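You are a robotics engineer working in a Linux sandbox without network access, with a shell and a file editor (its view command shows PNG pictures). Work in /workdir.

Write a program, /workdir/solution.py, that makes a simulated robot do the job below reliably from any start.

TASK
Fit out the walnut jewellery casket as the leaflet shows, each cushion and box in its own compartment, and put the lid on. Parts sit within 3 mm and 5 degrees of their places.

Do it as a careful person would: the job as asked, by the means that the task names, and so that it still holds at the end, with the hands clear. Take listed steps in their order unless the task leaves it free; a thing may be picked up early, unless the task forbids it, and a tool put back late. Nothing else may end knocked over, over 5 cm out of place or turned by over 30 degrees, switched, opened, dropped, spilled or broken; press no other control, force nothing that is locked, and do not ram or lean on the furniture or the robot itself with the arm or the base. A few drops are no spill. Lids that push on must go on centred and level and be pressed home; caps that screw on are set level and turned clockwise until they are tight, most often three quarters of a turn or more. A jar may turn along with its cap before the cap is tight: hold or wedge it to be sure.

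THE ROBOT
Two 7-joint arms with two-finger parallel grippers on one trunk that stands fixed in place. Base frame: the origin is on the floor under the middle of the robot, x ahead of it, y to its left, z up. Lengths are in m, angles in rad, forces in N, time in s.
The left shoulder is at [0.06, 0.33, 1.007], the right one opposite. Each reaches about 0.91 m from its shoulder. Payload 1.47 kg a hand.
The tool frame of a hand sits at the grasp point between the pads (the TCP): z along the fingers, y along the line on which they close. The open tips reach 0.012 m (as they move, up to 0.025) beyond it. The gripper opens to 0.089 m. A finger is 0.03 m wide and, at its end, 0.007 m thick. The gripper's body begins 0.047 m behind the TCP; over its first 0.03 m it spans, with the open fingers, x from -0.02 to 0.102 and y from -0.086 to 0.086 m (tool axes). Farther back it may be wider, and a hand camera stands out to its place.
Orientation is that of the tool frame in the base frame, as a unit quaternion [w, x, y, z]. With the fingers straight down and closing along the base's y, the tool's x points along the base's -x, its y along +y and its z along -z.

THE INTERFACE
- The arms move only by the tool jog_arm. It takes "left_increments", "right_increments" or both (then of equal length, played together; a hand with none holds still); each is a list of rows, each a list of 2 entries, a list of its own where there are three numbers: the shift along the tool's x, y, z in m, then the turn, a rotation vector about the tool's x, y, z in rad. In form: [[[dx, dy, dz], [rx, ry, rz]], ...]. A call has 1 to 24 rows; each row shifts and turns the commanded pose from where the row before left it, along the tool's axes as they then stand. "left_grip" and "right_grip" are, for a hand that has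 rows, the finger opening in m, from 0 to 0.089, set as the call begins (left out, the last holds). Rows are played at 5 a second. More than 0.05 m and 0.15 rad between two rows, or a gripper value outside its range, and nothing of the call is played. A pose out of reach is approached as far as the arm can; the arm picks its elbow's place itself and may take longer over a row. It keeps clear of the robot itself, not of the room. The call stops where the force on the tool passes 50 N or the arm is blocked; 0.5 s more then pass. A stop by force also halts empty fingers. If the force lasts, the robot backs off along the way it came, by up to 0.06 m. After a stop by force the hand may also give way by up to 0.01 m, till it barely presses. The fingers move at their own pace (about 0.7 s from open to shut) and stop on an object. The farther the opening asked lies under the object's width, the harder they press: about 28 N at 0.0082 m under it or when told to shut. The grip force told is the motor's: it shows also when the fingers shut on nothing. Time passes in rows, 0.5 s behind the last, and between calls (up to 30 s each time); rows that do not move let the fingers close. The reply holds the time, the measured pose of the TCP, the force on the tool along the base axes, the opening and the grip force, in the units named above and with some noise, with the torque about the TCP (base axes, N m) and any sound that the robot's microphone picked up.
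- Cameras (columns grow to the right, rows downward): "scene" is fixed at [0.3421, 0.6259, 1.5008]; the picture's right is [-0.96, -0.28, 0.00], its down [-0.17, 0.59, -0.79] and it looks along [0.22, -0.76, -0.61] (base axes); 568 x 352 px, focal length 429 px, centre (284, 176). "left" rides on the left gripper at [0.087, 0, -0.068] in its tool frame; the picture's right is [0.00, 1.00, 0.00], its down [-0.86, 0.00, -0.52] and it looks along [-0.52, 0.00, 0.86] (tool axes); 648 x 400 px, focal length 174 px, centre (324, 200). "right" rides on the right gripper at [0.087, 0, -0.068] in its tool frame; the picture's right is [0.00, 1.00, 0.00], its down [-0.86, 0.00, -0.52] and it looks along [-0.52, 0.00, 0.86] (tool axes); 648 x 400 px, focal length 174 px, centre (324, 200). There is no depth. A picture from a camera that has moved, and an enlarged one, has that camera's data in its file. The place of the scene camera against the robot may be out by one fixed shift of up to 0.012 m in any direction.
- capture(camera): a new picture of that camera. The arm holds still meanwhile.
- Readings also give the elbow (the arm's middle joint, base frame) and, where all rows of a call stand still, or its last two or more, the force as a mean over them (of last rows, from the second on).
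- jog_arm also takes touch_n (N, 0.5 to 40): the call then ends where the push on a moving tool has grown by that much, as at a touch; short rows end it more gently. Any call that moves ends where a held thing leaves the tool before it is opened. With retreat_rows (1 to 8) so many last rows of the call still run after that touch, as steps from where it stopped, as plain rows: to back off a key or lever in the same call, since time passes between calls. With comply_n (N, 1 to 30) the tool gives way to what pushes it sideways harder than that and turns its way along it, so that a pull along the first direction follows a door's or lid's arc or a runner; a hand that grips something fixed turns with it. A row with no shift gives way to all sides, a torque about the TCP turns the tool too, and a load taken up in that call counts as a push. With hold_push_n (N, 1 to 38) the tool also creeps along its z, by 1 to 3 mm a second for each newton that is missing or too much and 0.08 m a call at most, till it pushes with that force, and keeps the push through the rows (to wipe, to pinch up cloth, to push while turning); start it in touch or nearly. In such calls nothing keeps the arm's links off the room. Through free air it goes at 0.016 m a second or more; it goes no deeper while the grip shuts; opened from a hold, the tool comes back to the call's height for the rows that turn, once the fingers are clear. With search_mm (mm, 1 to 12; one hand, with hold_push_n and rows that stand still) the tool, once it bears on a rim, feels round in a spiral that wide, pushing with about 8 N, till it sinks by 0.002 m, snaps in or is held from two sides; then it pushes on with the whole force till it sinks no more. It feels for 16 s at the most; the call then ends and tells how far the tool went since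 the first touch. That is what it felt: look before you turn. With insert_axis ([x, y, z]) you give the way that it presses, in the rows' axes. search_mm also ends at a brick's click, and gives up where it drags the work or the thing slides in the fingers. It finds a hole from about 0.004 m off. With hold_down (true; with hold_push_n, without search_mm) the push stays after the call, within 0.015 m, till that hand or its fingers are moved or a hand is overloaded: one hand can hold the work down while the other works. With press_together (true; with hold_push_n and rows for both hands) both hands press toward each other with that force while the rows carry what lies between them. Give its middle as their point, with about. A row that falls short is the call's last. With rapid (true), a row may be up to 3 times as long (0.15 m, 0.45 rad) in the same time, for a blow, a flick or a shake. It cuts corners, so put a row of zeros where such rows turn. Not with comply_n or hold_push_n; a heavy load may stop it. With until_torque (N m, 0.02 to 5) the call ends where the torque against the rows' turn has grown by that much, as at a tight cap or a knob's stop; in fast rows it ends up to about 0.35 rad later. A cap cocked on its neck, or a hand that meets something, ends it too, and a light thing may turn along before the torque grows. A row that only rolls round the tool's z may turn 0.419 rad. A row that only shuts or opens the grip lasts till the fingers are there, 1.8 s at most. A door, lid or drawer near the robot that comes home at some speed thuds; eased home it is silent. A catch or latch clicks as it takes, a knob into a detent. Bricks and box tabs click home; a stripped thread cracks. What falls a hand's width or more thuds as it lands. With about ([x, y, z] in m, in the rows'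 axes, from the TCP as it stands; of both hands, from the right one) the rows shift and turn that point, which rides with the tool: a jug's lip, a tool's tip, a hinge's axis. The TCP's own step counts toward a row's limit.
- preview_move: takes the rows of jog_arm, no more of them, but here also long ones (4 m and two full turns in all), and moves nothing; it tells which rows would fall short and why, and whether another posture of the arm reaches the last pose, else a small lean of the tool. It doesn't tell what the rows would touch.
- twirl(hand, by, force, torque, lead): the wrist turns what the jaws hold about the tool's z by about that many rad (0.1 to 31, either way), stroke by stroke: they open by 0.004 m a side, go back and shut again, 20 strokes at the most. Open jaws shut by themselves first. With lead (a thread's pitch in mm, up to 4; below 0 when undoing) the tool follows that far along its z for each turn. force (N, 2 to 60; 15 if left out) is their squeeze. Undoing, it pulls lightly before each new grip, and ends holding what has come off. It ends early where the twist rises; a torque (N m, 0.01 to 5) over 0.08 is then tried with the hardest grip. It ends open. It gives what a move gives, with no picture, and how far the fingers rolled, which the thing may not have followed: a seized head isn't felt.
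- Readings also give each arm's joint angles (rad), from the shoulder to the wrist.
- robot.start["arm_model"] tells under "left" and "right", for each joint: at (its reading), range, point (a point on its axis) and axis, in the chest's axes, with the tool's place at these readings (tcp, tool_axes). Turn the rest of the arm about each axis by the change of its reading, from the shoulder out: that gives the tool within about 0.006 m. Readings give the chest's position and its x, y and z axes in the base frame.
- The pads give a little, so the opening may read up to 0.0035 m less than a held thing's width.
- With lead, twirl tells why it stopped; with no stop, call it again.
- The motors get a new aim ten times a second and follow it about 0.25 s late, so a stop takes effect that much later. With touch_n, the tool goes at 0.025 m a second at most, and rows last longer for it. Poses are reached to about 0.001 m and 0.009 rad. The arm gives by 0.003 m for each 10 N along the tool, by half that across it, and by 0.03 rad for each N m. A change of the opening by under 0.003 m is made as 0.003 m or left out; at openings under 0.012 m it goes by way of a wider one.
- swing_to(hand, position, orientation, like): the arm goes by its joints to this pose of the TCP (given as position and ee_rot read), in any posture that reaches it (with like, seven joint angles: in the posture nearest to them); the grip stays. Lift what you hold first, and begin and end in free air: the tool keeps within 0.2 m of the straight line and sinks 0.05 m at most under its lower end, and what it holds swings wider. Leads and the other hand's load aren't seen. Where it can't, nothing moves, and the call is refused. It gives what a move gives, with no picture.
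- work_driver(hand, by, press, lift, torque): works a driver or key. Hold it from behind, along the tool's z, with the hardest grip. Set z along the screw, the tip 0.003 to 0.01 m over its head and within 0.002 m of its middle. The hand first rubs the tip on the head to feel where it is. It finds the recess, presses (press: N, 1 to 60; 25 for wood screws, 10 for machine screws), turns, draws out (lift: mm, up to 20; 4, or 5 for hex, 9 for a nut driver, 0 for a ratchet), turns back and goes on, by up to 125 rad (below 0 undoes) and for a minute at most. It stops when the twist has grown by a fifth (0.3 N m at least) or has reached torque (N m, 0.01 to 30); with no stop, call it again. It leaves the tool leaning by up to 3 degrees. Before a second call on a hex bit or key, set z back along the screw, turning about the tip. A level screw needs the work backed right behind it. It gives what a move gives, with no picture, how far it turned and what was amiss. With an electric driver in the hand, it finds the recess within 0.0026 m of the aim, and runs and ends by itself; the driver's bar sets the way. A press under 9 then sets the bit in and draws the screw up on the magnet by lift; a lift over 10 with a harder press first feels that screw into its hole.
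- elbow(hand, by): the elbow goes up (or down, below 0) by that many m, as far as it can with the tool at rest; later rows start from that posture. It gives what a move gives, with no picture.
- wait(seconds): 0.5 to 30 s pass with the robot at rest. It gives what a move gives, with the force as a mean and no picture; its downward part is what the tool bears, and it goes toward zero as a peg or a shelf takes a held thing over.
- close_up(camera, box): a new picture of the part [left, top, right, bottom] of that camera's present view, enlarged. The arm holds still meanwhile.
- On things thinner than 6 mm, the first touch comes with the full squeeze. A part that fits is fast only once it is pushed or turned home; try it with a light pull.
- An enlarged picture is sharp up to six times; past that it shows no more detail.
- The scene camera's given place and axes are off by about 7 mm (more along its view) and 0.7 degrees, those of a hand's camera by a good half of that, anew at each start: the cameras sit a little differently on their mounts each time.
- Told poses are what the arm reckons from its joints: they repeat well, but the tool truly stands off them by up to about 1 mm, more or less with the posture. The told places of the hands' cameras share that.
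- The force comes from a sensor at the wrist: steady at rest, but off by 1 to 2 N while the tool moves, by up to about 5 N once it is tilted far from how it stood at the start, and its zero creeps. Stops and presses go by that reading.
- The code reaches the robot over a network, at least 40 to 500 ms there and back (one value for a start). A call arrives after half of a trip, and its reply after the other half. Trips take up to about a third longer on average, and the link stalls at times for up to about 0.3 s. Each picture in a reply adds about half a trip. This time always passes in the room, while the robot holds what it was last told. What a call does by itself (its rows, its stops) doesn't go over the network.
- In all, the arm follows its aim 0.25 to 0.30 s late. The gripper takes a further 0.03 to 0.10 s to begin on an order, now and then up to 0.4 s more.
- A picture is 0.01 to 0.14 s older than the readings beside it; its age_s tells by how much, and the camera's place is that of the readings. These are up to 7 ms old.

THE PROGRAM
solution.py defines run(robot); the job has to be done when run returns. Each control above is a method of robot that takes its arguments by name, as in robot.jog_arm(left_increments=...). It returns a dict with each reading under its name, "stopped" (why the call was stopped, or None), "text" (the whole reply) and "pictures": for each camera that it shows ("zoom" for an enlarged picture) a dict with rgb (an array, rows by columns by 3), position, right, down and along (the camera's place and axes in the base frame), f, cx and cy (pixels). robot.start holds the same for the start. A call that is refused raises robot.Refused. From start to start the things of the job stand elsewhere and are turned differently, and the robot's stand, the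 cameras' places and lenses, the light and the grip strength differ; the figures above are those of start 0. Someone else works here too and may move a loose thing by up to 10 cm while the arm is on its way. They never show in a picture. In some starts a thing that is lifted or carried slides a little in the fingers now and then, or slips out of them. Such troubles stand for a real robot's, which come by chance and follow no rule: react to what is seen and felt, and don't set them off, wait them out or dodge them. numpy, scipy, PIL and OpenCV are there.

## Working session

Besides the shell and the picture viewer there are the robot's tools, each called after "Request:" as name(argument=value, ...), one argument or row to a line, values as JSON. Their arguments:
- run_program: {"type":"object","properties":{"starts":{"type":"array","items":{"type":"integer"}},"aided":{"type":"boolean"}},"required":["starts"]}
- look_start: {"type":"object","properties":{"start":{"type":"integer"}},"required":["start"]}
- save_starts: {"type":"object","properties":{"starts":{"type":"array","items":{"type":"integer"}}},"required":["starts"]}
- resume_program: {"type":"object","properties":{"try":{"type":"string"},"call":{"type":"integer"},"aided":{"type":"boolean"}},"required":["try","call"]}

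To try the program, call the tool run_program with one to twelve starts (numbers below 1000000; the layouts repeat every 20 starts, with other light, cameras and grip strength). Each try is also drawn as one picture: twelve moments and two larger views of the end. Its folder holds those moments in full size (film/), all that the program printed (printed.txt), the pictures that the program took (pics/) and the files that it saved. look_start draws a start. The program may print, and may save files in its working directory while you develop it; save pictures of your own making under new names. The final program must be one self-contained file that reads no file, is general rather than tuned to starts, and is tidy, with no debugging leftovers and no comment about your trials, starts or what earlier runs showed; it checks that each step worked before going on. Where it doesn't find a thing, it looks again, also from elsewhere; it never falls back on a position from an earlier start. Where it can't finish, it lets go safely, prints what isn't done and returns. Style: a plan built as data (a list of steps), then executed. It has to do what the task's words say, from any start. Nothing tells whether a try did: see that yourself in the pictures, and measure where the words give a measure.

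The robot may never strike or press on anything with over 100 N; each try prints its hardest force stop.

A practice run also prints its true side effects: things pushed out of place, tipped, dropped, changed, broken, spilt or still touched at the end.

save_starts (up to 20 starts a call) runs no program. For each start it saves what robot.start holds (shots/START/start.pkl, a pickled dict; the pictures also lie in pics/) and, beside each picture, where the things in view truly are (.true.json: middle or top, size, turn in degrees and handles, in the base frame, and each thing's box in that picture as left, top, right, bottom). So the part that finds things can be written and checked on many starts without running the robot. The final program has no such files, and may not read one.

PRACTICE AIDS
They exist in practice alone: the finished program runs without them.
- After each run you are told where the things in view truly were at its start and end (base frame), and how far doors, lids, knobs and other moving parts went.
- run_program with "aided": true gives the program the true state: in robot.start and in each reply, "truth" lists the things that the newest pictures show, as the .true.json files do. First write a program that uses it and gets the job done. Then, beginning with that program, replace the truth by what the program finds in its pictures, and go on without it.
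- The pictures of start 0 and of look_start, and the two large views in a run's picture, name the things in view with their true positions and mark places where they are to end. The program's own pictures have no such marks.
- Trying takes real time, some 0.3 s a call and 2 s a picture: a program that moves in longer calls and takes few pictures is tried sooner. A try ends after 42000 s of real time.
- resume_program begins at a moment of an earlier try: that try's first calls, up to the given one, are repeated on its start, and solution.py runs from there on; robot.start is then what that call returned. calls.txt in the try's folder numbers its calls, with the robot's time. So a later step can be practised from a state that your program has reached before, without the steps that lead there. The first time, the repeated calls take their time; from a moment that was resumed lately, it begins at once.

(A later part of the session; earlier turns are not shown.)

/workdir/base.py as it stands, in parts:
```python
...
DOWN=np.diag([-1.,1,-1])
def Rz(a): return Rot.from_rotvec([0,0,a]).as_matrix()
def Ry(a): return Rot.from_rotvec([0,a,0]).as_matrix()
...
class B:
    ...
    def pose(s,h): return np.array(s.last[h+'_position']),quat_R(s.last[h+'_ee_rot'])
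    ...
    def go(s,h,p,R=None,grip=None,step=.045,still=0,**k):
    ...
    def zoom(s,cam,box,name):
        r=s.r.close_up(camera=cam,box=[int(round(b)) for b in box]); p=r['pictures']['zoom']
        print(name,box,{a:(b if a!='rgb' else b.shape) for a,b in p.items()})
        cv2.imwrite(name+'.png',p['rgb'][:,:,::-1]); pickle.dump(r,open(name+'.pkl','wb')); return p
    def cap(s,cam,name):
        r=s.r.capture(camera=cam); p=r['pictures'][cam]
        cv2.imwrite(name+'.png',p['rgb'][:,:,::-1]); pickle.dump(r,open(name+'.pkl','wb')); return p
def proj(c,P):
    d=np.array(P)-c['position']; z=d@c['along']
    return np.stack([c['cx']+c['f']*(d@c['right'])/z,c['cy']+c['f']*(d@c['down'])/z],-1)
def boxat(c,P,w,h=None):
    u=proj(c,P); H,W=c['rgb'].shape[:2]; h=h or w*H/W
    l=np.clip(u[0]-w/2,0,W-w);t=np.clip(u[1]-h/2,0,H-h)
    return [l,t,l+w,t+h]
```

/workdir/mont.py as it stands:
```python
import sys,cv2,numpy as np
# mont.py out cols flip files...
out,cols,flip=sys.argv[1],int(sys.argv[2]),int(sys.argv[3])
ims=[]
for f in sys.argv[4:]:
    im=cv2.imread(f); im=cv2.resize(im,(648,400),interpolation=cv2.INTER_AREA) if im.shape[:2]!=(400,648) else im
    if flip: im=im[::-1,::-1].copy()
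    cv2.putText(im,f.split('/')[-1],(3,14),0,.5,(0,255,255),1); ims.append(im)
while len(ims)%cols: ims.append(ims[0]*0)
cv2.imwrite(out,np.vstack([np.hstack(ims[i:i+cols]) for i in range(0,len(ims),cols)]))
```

View /workdir/v/a.png

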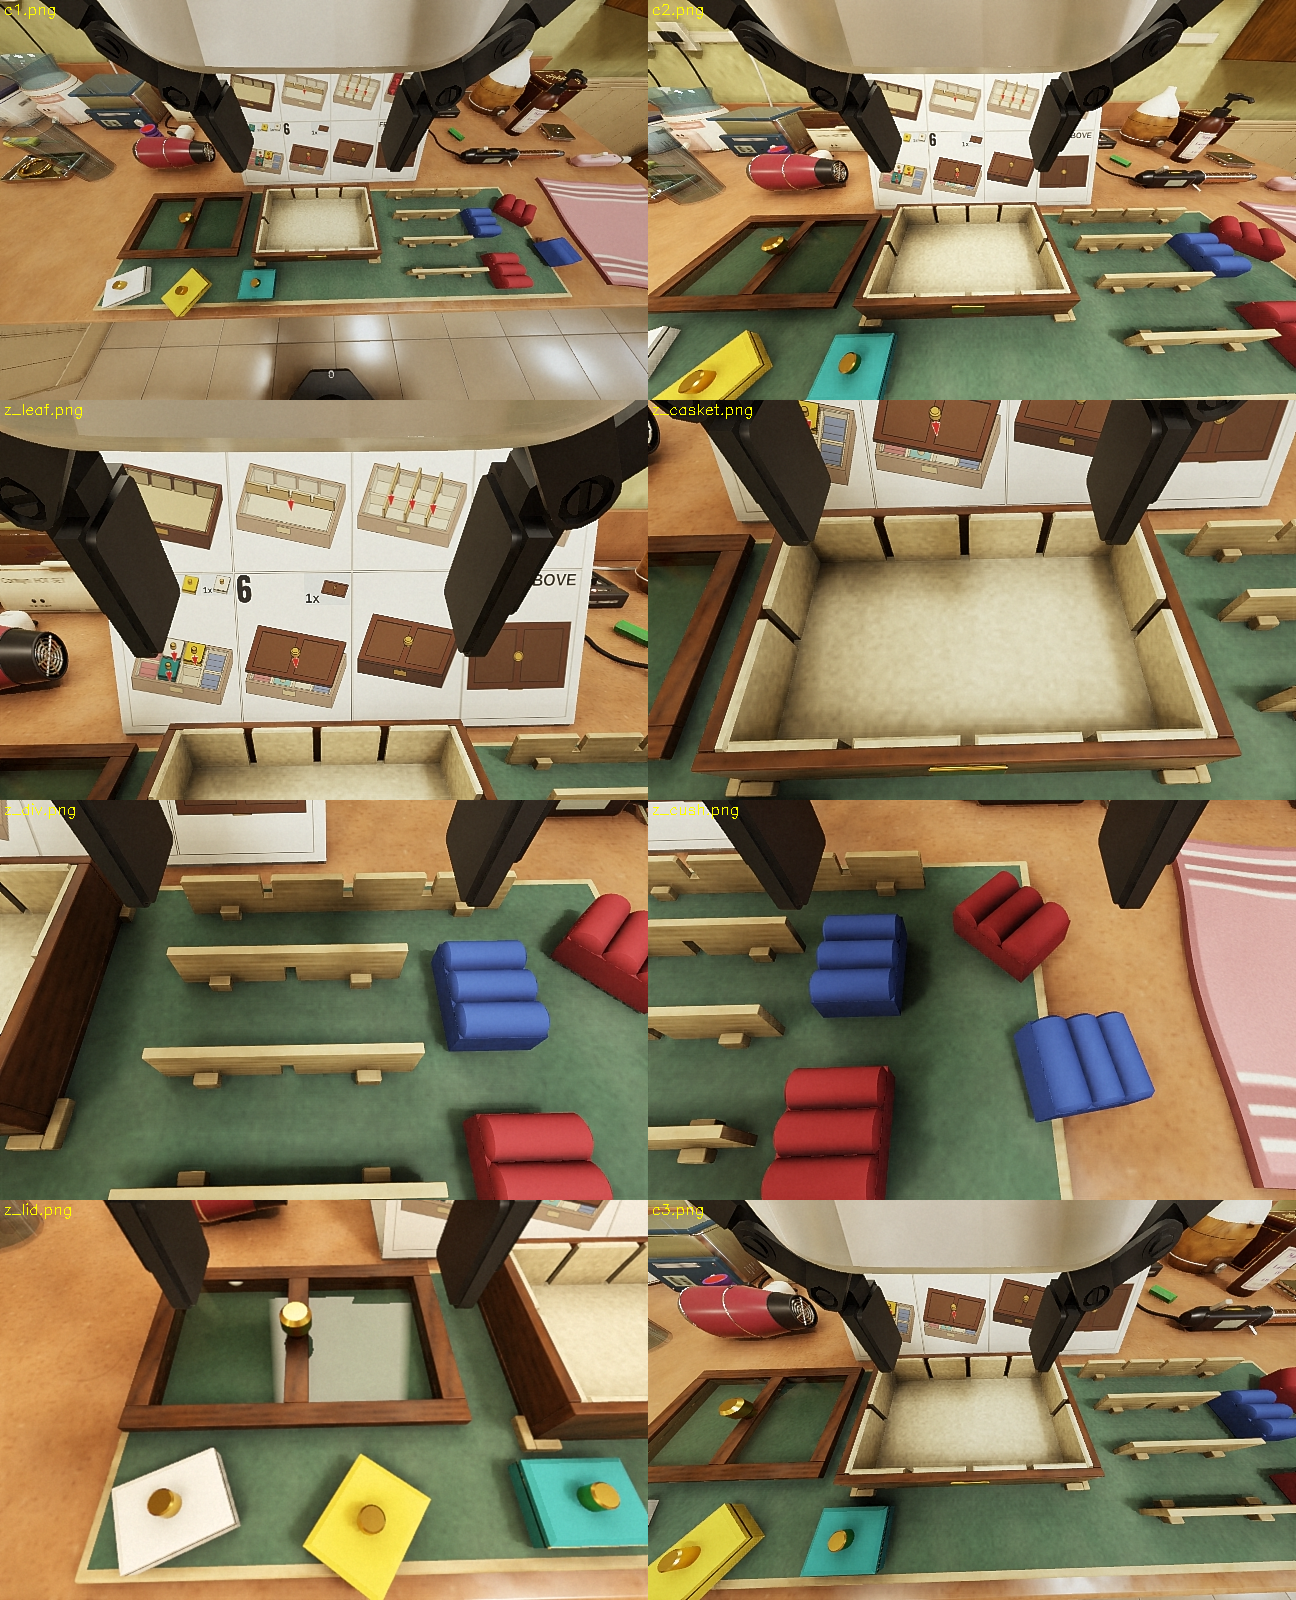

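View /workdir/v/b.png

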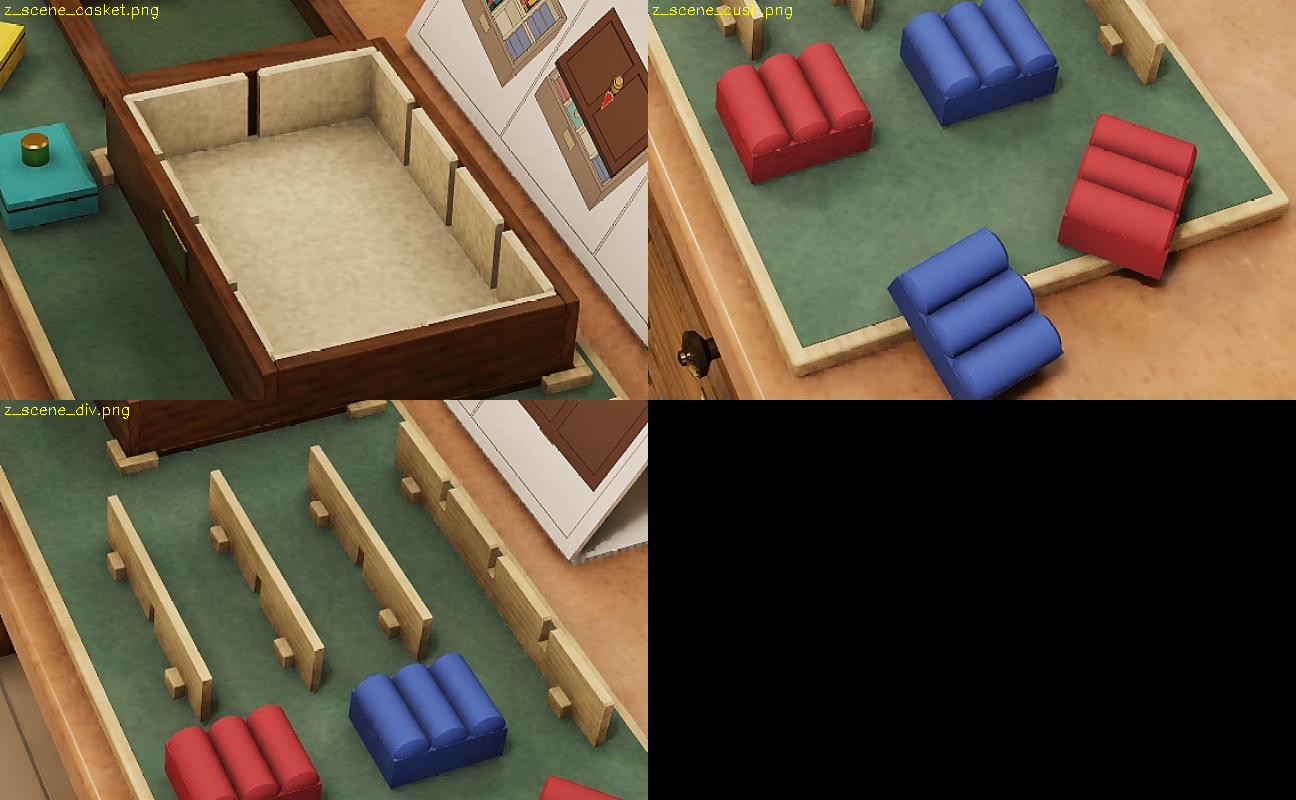

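```bash
cd /workdir && sed -i "s/^        print(name,box.*$//" base.py && cat base.py > solution.py; cat >> solution.py <<'E'
def run(robot):
    import io,contextlib
    with contextlib.redirect_stdout(io.StringIO()):
        b=B(robot)
        T=robot.start['truth']; T=T['things'] if isinstance(T,dict) else T
        L=[x for x in T if x['name']=='long divider'][0]
        R=Rz(np.radians(L['yaw']+90)); C=np.array(L['centre'])+R@[-.067,.254,0]
        h,o=('left','right') if C[1]>0 else ('right','left')
        b.go(o,[.36,-.28 if o=='right' else .28,1.1]) if abs(b.pose(o)[0][1])<.28 else None
        b.go(h,C+[-0.03,0,.24],Ry(-.7)@DOWN)
        c=b.cap(h,'c2')
        b.zoom(h,boxat(c,C+R@[.16,0,.085],300),'z_leaf')
        b.zoom(h,boxat(c,C+R@[.185,-.11,.125],108),'z_leaf4')
        b.zoom(h,boxat(c,C+R@[.135,.11,.04],108),'z_leaf5')
E
```

```text
(no output)
```

Request:
run_program(
  starts=[0,27],
  aided=true,
)

```text
start 0: the program ran to its end; ended at 6 s after 6 calls; force stops 0; side effects: none; picture: runs/003_start0/film.png
truly, at the start (base frame, m): long divider middle [0.72, -0.36, 0.843], turned -94.0 degrees; short divider middle [0.67, -0.322, 0.843], turned -94.0 degrees; short divider middle [0.615, -0.318, 0.843], turned -94.0 degrees; short divider middle [0.56, -0.314, 0.843], turned -94.0 degrees; ring cushion middle [0.553, -0.419, 0.843], turned -94.0 degrees; ring cushion middle [0.713, -0.505, 0.843], turned 166.0 degrees; ring cushion middle [0.643, -0.425, 0.843], turned -94.0 degrees; ring cushion middle [0.611, -0.489, 0.843], turned 0.0 degrees; enamel earring box middle [0.584, 0.195, 0.843], turned -4.0 degrees; enamel earring box middle [0.566, 0.119, 0.843], turned 38.0 degrees; enamel earring box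 middle [0.557, 0.031, 0.843], turned -107.0 degrees; glazed casket lid middle [0.7, 0.152, 0.846], turned -94.0 degrees
truly, at the end (base frame, m): long divider middle [0.72, -0.36, 0.843], turned -94.0 degrees; short divider middle [0.67, -0.322, 0.843], turned -94.0 degrees; short divider middle [0.615, -0.318, 0.843], turned -94.0 degrees; short divider middle [0.56, -0.314, 0.843], turned -94.0 degrees; ring cushion middle [0.553, -0.419, 0.843], turned -94.0 degrees; ring cushion middle [0.713, -0.505, 0.843], turned 166.0 degrees; ring cushion middle [0.643, -0.425, 0.843], turned -94.0 degrees; ring cushion middle [0.611, -0.489, 0.843], turned 0.0 degrees; enamel earring box middle [0.584, 0.195, 0.843], turned -4.0 degrees; enamel earring box middle [0.566, 0.119, 0.843], turned 38.0 degrees; enamel earring box middle [0.557, 0.031, 0.843], turned -107.0 degrees; glazed casket lid middle [0.7, 0.152, 0.846], turned -94.0 degrees; walnut jewellery casket middle [0.671, -0.101, 0.85], turned -94.0 degrees; casket work board middle [0.645, -0.13, 0.827], turned -94.0 degrees; casket leaflet middle [0.875, -0.156, 0.949], turned -95.0 degrees; wide middle drawer middle [0.671, 0.064, 0.713], slid to 0.0 (shut 0.0, open 0.24)
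truly, parts that move: wide middle drawer slides from 0 (shut) to 240 (open) mm: 0 at the start, 0 to 0 on the way, 0 at the end

start 27: the program ran to its end; ended at 6 s after 6 calls; force stops 0; side effects: none; picture: runs/003_start27/film.png
truly, at the start (base frame, m): long divider middle [0.688, -0.098, 0.857], turned -86.0 degrees; short divider middle [0.634, -0.067, 0.857], turned -86.0 degrees; short divider middle [0.579, -0.071, 0.857], turned -86.0 degrees; short divider middle [0.524, -0.075, 0.857], turned -86.0 degrees; ring cushion middle [0.532, -0.18, 0.857], turned -86.0 degrees; ring cushion middle [0.603, -0.25, 0.857], turned -120.0 degrees; ring cushion middle [0.708, -0.257, 0.857], turned 57.0 degrees; ring cushion middle [0.519, -0.277, 0.857], turned 33.0 degrees; enamel earring box middle [0.475, 0.433, 0.857], turned 4.0 degrees; enamel earring box middle [0.482, 0.338, 0.857], turned 4.0 degrees; enamel earring box middle [0.489, 0.243, 0.857], turned 4.0 degrees; glazed casket lid middle [0.595, 0.407, 0.86], turned -86.0 degrees; walnut jewellery casket middle [0.603, 0.151, 0.864], turned -86.0 degrees; casket work board middle [0.582, 0.12, 0.84], turned -86.0 degrees
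truly, at the end (base frame, m): long divider middle [0.688, -0.098, 0.857], turned -86.0 degrees; short divider middle [0.634, -0.067, 0.857], turned -86.0 degrees; short divider middle [0.579, -0.071, 0.857], turned -86.0 degrees; short divider middle [0.524, -0.075, 0.857], turned -86.0 degrees; ring cushion middle [0.532, -0.18, 0.857], turned -86.0 degrees; ring cushion middle [0.603, -0.25, 0.857], turned -120.0 degrees; ring cushion middle [0.708, -0.257, 0.857], turned 57.0 degrees; ring cushion middle [0.519, -0.277, 0.857], turned 33.0 degrees; enamel earring box middle [0.475, 0.433, 0.857], turned 4.0 degrees; enamel earring box middle [0.482, 0.338, 0.857], turned 4.0 degrees; enamel earring box middle [0.489, 0.243, 0.857], turned 4.0 degrees; glazed casket lid middle [0.595, 0.407, 0.86], turned -86.0 degrees; walnut jewellery casket middle [0.603, 0.151, 0.864], turned -86.0 degrees; casket work board middle [0.582, 0.12, 0.84], turned -86.0 degrees; casket leaflet middle [0.826, 0.098, 0.963], turned -83.0 degrees; wide middle drawer middle [0.579, 0.315, 0.726], slid to 0.0 (shut 0.0, open 0.24)
truly, parts that move: wide middle drawer slides from 0 (shut) to 240 (open) mm: 0 at the start, 0 to 0 on the way, 0 at the end
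```

```bash
cd /workdir && python3 mont.py v/a.png 2 1 runs/003_start{0,27}/z_leaf.png runs/003_start{0,27}/z_leaf4.png runs/003_start{0,27}/z_leaf5.png; python3 -c "
import pickle
for s in (0,27):
  r=pickle.load(open(f'runs/003_start{s}/c2.pkl','rb'))
  print(r.keys())
  for t in r['truth']: 
    if 'leaf' in t['name'] or 'walnut' in t['name']: print(t)
"
```

```text
dict_keys(['stopped', 'text', 'taken', 'truth', 'pictures'])
{'name': 'walnut jewellery casket', 'centre': [0.671, -0.101, 0.85], 'size': [0.217, 0.144, 0.044], 'yaw': -94.0, 'tilt': 0, 'foot_top_z': [0.828, 0.872]}
{'name': 'casket leaflet', 'centre': [0.875, -0.156, 0.949], 'size': [0.42, 0.193, 0.265], 'yaw': -95.0, 'tilt': 0, 'foot_top_z': [0.816, 1.081]}
dict_keys(['stopped', 'text', 'taken', 'truth', 'pictures'])
{'name': 'walnut jewellery casket', 'centre': [0.603, 0.151, 0.864], 'size': [0.217, 0.144, 0.044], 'yaw': -86.0, 'tilt': 0, 'foot_top_z': [0.842, 0.886]}
{'name': 'casket leaflet', 'centre': [0.826, 0.098, 0.963], 'size': [0.42, 0.193, 0.265], 'yaw': -83.0, 'tilt': 0, 'foot_top_z': [0.83, 1.095]}
```

View /workdir/v/a.png

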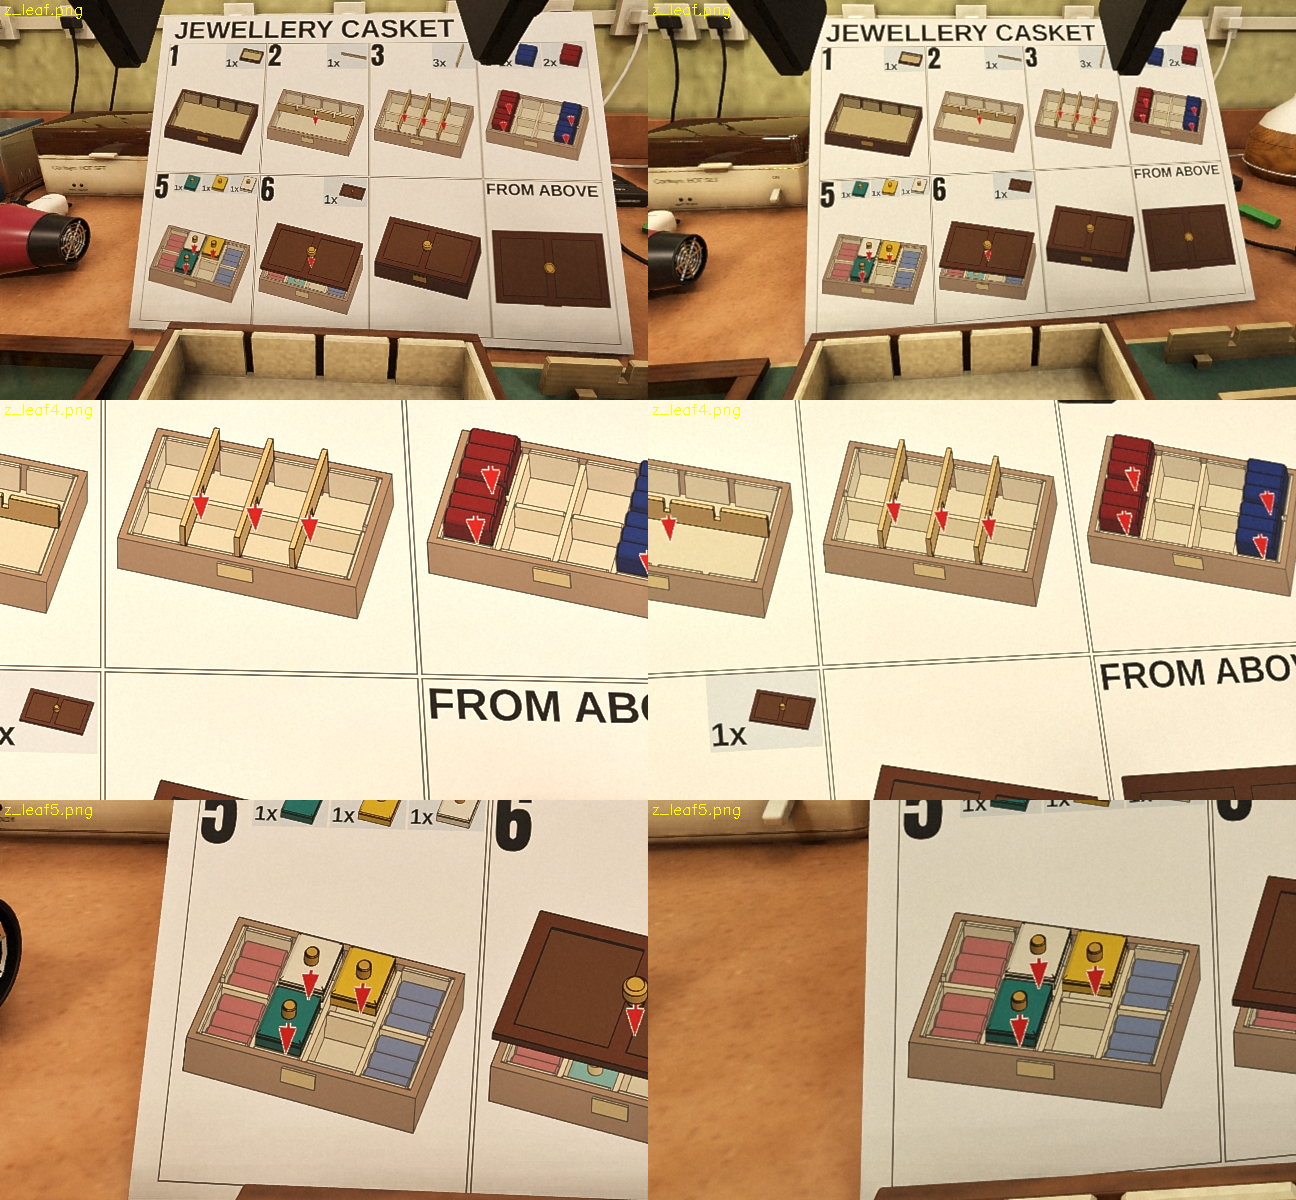

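```bash
cd /workdir
python3 - <<'E'
import pickle,cv2,numpy as np,json
from base import *
ims=[]
for s in range(20):
    d=pickle.load(open(f'shots/{s}/start.pkl','rb')); c=d['pictures']['scene']
    T=[x for k in ('scene','left','right') for x in json.load(open(f'shots/{s}/pics/000_{k}.true.json'))['things']]
    L=[x for x in T if x['name']=='long divider'][0]
    R=Rz(np.radians(L['yaw']+90)); C=np.array(L['centre'])+R@[-.067,.254,-.027]
    P=np.array([C+R@p for p in ([.26,.2,.28],[.26,-.3,.28],[.11,-.3,-.02],[.11,.2,-.02])])
    H=cv2.getPerspectiveTransform(proj(c,P).astype('f4'),np.float32([[0,0],[320,0],[320,215],[0,215]]))
    ims.append(cv2.warpPerspective(c['rgb'][:,:,::-1],H,(320,215),flags=cv2.INTER_CUBIC))
cv2.imwrite('v/a.png',np.vstack([np.hstack(ims[i:i+4]) for i in range(0,20,4)]))
E
cat >> base.py <<'E'
def ori(psi,th=0): return Rz(psi)@Ry(-th)@np.diag([1.,-1,-1])
def unwind(b,h):
    q7=b.last[h+'_joint angles'][6]
    p,R=b.pose(h)
    rows=[[[0,0,0],[0,0,float(np.sign(q7)*(1 if h=='left' else -1)*np.pi/10)]]]*10
    b.last=b.r.jog_arm(**{h+'_increments':rows}); print(h,q7,b.last[h+'_joint angles'],b.last[h+'_ee_rot'])
E
cat base.py > solution.py; cat >> solution.py <<'E'
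def run(robot):
    b=B(robot)
    R=Rz(np.radians(1)); C=np.array([.627,.045,.838])
    b.go('left',[.40,.35,1.1])
    unwind(b,'left');unwind(b,'right')
    b.go('right',C+[-.05,0,.1],ori(0,.5))
    for i in range(4):
        b.last=robot.wait(seconds=.5); c=robot.capture(camera='right')['pictures']['right']; p,Rt=b.pose('right')
        print(p,b.last['right_ee_rot'],c['position'],c['right'],c['along'],(Rt.T@(c['position']-p)).round(4))
    for d in (0,0,.0005,.0005,.001,-.001,-.001,.01,-.01,0):
        b.last=robot.jog_arm(right_increments=[[[0,d,0],[0,0,0]]]); print(d,b.last['clock'],b.last['right_position'],b.last['right_ee_rot'],b.last['right_contact_force'],b.last['right_torque'])
    k=0
    def shots(h,p,Rt,targets):
        nonlocal k
        b.go(h,C+p,Rt,still=3); b.last=robot.wait(seconds=1); pickle.dump(b.last,open(f'v{k}_state.pkl','wb'))
        c=b.cap(h,f'v{k}')
        for j,(t,w) in enumerate(targets): b.zoom(h,boxat(c,C+R@t,w),f'v{k}_{j}')
        k+=1
    shots('right',[-.05,0,.1],ori(0,.5),[([0,0,.04],324),([0,.1,.04],108),([0.06,0,.04],108)])
    shots('right',[-.0,-.05,.075],ori(1.57,.5),[([0,0,.04],400),([0,.1,.03],108),([0.06,0,.03],108),([-0.06,0.04,.03],162)])
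    shots('right',[-.1,-.0,.08],ori(0,.9),[([0,0,.04],400),([0.06,0,.03],108)])
    shots('right',[-.08,-.23,.06],ori(0,.9),[([0,-.23,.02],400),([0.067,-.23,.015],108),([0.015,-.22,.015],162)])
    shots('right',[-.12,-.35,.06],ori(-.5,.7),[([-.03,-.38,.02],400),([-0.005,-.325,.015],162),([-0.095,-.325,.015],162)])
    sc=robot.start['pictures']['scene']
    b.go('right',[.45,-.3,1.05],ori(0,0),grip=.02,still=3)
    b.zoom('scene',boxat(sc,[.45,-.3,1.12],250),'g0')
    b.go('right',[.45,-.2,1.0],ori(0,0),grip=.02,still=3)
    b.go('left',[.45,.1,1.0],ori(-1.57,1.57),still=3)
    c=b.cap('left','g1'); b.zoom('left',boxat(c,[.45,-.2,1.08],250),'g1z')
    b.go('right',[.45,-.2,1.0],ori(-1.57,0),still=3)
    b.zoom('left',boxat(c,[.45,-.2,1.08],250),'g2z')
    b.go('right',[.45,-.35,1.05],ori(0,0))
    b.go('left',[.45,.3,1.05],ori(0,.5))
    shots('left',[-.15,.25,.06],ori(0,.9),[([0,.255,.02],400),([0.01,.255,.02],108),([-.116,.215,.02],162)])
    shots('left',[-.15,.25,.07],ori(-1.2,1.2),[([-.108,.1,.02],108),([0.01,.255,.02],300)])
E
```

```text
(no output)
```

View /workdir/v/a.png

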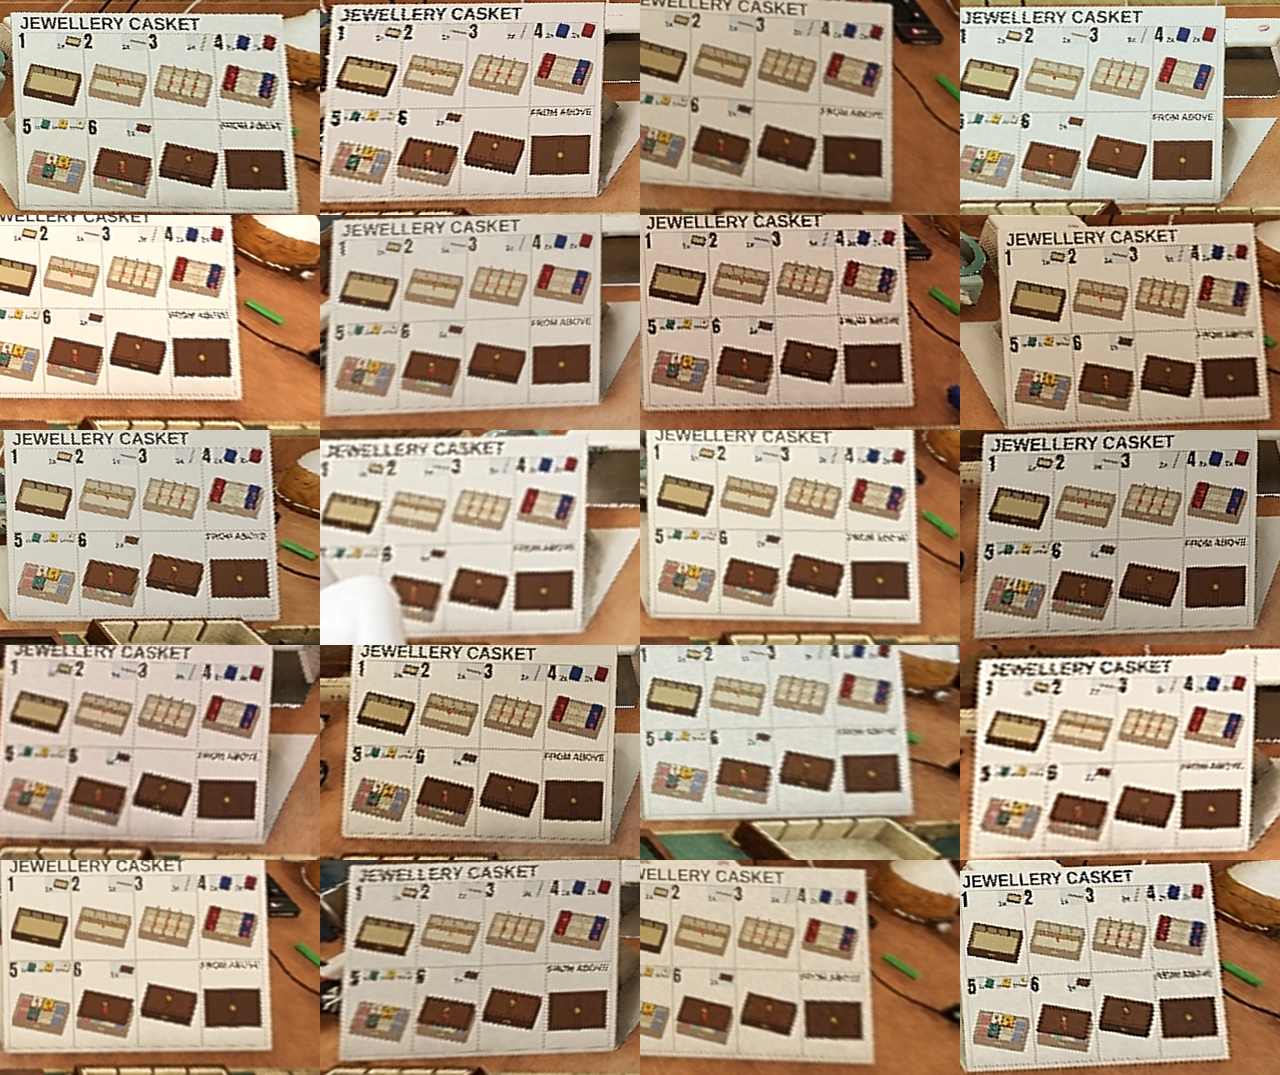

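Request:
run_program(
  starts=[1],
  aided=true,
)

```text
start 1: the program ran to its end; ended at 86 s after 73 calls; force stops 0; side effects: none; picture: runs/004_start1/film.png
truly, at the start (base frame, m): long divider middle [0.699, -0.208, 0.853], turned -89.0 degrees; short divider middle [0.646, -0.174, 0.853], turned -89.0 degrees; short divider middle [0.591, -0.176, 0.853], turned -89.0 degrees; short divider middle [0.536, -0.177, 0.853], turned -89.0 degrees; ring cushion middle [0.538, -0.282, 0.853], turned -89.0 degrees; ring cushion middle [0.656, -0.365, 0.853], turned -43.0 degrees; ring cushion middle [0.628, -0.28, 0.853], turned -89.0 degrees; ring cushion middle [0.571, -0.398, 0.85], turned 11.0 degrees; enamel earring box middle [0.514, 0.362, 0.854], turned -156.0 degrees; enamel earring box middle [0.507, 0.258, 0.854], turned 56.0 degrees; enamel earring box middle [0.517, 0.143, 0.854], turned 1.0 degrees; glazed casket lid middle [0.632, 0.3, 0.856], turned -89.0 degrees; walnut jewellery casket middle [0.627, 0.045, 0.86], turned -89.0 degrees; casket work board middle [0.603, 0.015, 0.837], turned -89.0 degrees
truly, at the end (base frame, m): long divider middle [0.699, -0.208, 0.853], turned -89.0 degrees; short divider middle [0.646, -0.174, 0.853], turned -89.0 degrees; short divider middle [0.591, -0.176, 0.853], turned -89.0 degrees; short divider middle [0.536, -0.177, 0.853], turned -89.0 degrees; ring cushion middle [0.538, -0.282, 0.853], turned -89.0 degrees; ring cushion middle [0.656, -0.365, 0.853], turned -43.0 degrees; ring cushion middle [0.628, -0.28, 0.853], turned -89.0 degrees; ring cushion middle [0.571, -0.398, 0.85], turned 11.0 degrees; enamel earring box middle [0.514, 0.362, 0.854], turned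 -156.0 degrees; enamel earring box middle [0.507, 0.258, 0.854], turned 56.0 degrees; enamel earring box middle [0.517, 0.143, 0.854], turned 1.0 degrees; glazed casket lid middle [0.632, 0.3, 0.856], turned -89.0 degrees; walnut jewellery casket middle [0.627, 0.045, 0.86], turned -89.0 degrees; casket work board middle [0.603, 0.015, 0.837], turned -89.0 degrees; hair dryer middle [0.858, 0.401, 0.862], turned -89.0 degrees; rose face cloth middle [0.624, -0.603, 0.829], its own corners [[0.738, -0.736, 0.829], [0.758, -0.498, 0.829], [0.517, -0.476, 0.829], [0.498, -0.714, 0.829]], 100% lying open
truly, parts that move: wide middle drawer slides from 0 (shut) to 240 (open) mm: 0 at the start, 0 to 0 on the way, 0 at the end; roller drawer slides from 0 (shut) to 240 (open) mm: 0 at the start, 0 to 0 on the way, 0 at the end; curling wand switch turns from 0 (shut) to 50 (open) degrees: -0 at the start, -0 to -0 on the way, -0 at the end
0.969, -0.003, 0.249] [0.9, 0.3, -1.0] [-0.03, 0.04, -0.01]
0 19.2 [0.5777, 0.0444, 0.9385] [0.0, 0.969, -0.003, 0.249] [0.6, 0.2, -1.1] [-0.02, 0.0, 0.0]
0.0005 20.1 [0.5777, 0.0445, 0.9385] [0.0, 0.969, -0.003, 0.249] [0.7, 0.1, -1.0] [0.0, 0.02, 0.01]
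0.0005 21.0 [0.5776, 0.0433, 0.9388] [0.0, 0.969, -0.003, 0.249] [0.9, 0.2, -0.9] [-0.02, 0.05, 0.0]
0.001 22.0 [0.5779, 0.0421, 0.9387] [0.0, 0.969, -0.003, 0.249] [1.1, -0.1, -0.8] [0.02, 0.09, 0.02]
-0.001 22.9 [0.5782, 0.0431, 0.9385] [0.0, 0.969, -0.003, 0.249] [1.2, 0.3, -0.3] [-0.02, 0.14, -0.01]
-0.001 23.8 [0.5775, 0.0444, 0.9387] [0.0, 0.969, -0.003, 0.249] [0.9, 0.2, -0.9] [-0.01, 0.05, -0.01]
0.01 24.8 [0.5776, 0.0341, 0.9385] [-0.001, 0.969, -0.003, 0.249] [0.4, 0.2, -0.8] [-0.02, 0.01, -0.01]
-0.01 25.7 [0.5776, 0.044, 0.9391] [0.0, 0.969, -0.003, 0.249] [1.0, 0.1, -0.9] [0.0, 0.07, 0.0]
0 26.6 [0.5776, 0.0438, 0.9391] [0.0, 0.969, -0.003, 0.249] [0.8, 0.0, -1.0] [0.01, 0.03, 0.01]
right t 28.1 at [0.5773 0.0453 0.9377] err [ 0.3  0.3 -0.3] [ 0.14  0.17 -0.08] F [0.9, 0.1, -1.1] gap 0.0887 0.0 []
right t 34.7 at [ 0.6266 -0.0051  0.913 ] err [-0.4 -0.1  0. ] [ 0.16 -0.4  -0.26] F [0.3, 0.9, -0.3] gap 0.0887 0.0 []
right t 41.6 at [0.5276 0.0452 0.9181] err [0.6 0.2 0.1] [ 0.05 -0.13  0.15] F [1.5, 0.4, -2.2] gap 0.0887 0.1 []
right t 46.7 at [ 0.5455 -0.185   0.898 ] err [-1.5  0.   0. ] [-0.1  -0.13  0.21] F [1.6, 0.4, -2.3] gap 0.0887 0.0 []
right t 51.7 at [ 0.5072 -0.3048  0.8974] err [ 0.2  0.2 -0.6] [-0.04  0.37 -0.03] F [0.7, -0.1, -2.0] gap 0.0887 0.2 []
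right t 57.3 at [ 0.4509 -0.3003  1.0508] err [ 0.9 -0.3  0.8] [ 0.23 -0.23  0.  ] F [-0.2, -0.4, -0.1] gap 0.02 0.0 []
right t 59.5 at [ 0.4493 -0.2006  0.9998] err [-0.7 -0.6 -0.2] [-0.11  0.23 -0.11] F [-0.4, -0.2, -0.1] gap 0.02 0.1 []
left t 63.8 at [0.4503 0.0996 1.    ] err [ 0.3 -0.4  0. ] [ 0.18  0.05 -0.  ] F [-0.4, -0.2, 0.2] gap 0.0887 0.0 []
right t 68.1 at [ 0.4506 -0.1994  0.9994] err [ 0.6  0.6 -0.6] [-0.16 -0.    0.21] F [-0.1, -0.5, -0.3] gap 0.02 0.0 []
right t 71.5 at [ 0.45   -0.3504  1.0507] err [ 0.  -0.4  0.7] [ 0.11  0.   -0.23] F [-0.2, -0.1, -0.5] gap 0.02 0.1 []
left t 75.1 at [0.4497 0.3    1.0499] err [-0.3  0.  -0.1] [ 0.39 -0.16 -0.14] F [-0.2, -0.2, 0.0] gap 0.0887 0.1 []
left t 77.2 at [0.4782 0.2944 0.8981] err [ 1.2 -0.6  0.1] [-0.15  0.39  0.05] F [-0.2, -0.3, 0.0] gap 0.0887 0.0 []
left t 83.2 at [0.477  0.2948 0.9081] err [ 0.  -0.2  0.1] [-0.22 -0.08  0.17] F [-0.2, -0.4, 0.2] gap 0.0887 0.1 []
```

```bash
cd /workdir/runs/004_start1 && head -9 printed.txt; python3 ../../mont.py ../../v/a.png 2 0 v0.png v0_0.png v0_1.png v0_2.png v1_0.png v1_1.png v1_2.png v2_1.png; python3 ../../mont.py ../../v/b.png 2 0 v3_1.png v3_2.png v4_1.png v4_2.png v5_1.png v6_0.png g1z.png g2z.png
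```

```text
left t 2.5 at [0.4    0.3489 1.0997] err [ 0.  -1.1 -0.3] [0. 0. 0.] F [0.2, -0.1, 0.0] gap 0.0887 0.0 []
left -2.906 [0.019, -0.456, -0.059, 2.094, -0.024, 1.504, -0.035] [0.001, 1.0, -0.001, -0.001]
right -2.367 [0.323, -0.592, 0.056, 2.105, 0.033, 1.63, 0.37] [0.0, 1.0, 0.001, -0.002]
right t 11.5 at [0.5775 0.044  0.9386] err [ 0.5 -1.   0.6] [-0.11 -0.05  0.44] F [1.0, 0.4, -0.5] gap 0.0887 0.0 []
[0.5777 0.0444 0.9385] [0.0, 0.969, -0.003, 0.249] [0.6214 0.0451 1.0403] [-0.0075 -1.     -0.0015] [-0.0418  0.0018 -0.9992] [ 0.0874 -0.0011 -0.0681]
[0.5777 0.0444 0.9385] [0.0, 0.969, -0.003, 0.249] [0.6214 0.0451 1.0403] [-0.0075 -1.     -0.0015] [-0.0419  0.0019 -0.9992] [ 0.0874 -0.0011 -0.0681]
[0.5777 0.0445 0.9385] [0.0, 0.969, -0.003, 0.249] [0.6214 0.0451 1.0403] [-0.0075 -1.     -0.0015] [-0.0419  0.0018 -0.9992] [ 0.0874 -0.001  -0.0681]
[0.5777 0.0445 0.9385] [0.0, 0.969, -0.003, 0.249] [0.6214 0.0451 1.0403] [-0.0075 -1.     -0.0015] [-0.0419  0.0018 -0.9992] [ 0.0874 -0.001  -0.0681]
0 18.2 [0.5777, 0.0445, 0.9385] [0.0, 0.969, -0.003, 0.249] [0.9, 0.3, -1.0] [-0.03, 0.04, -0.01]
```

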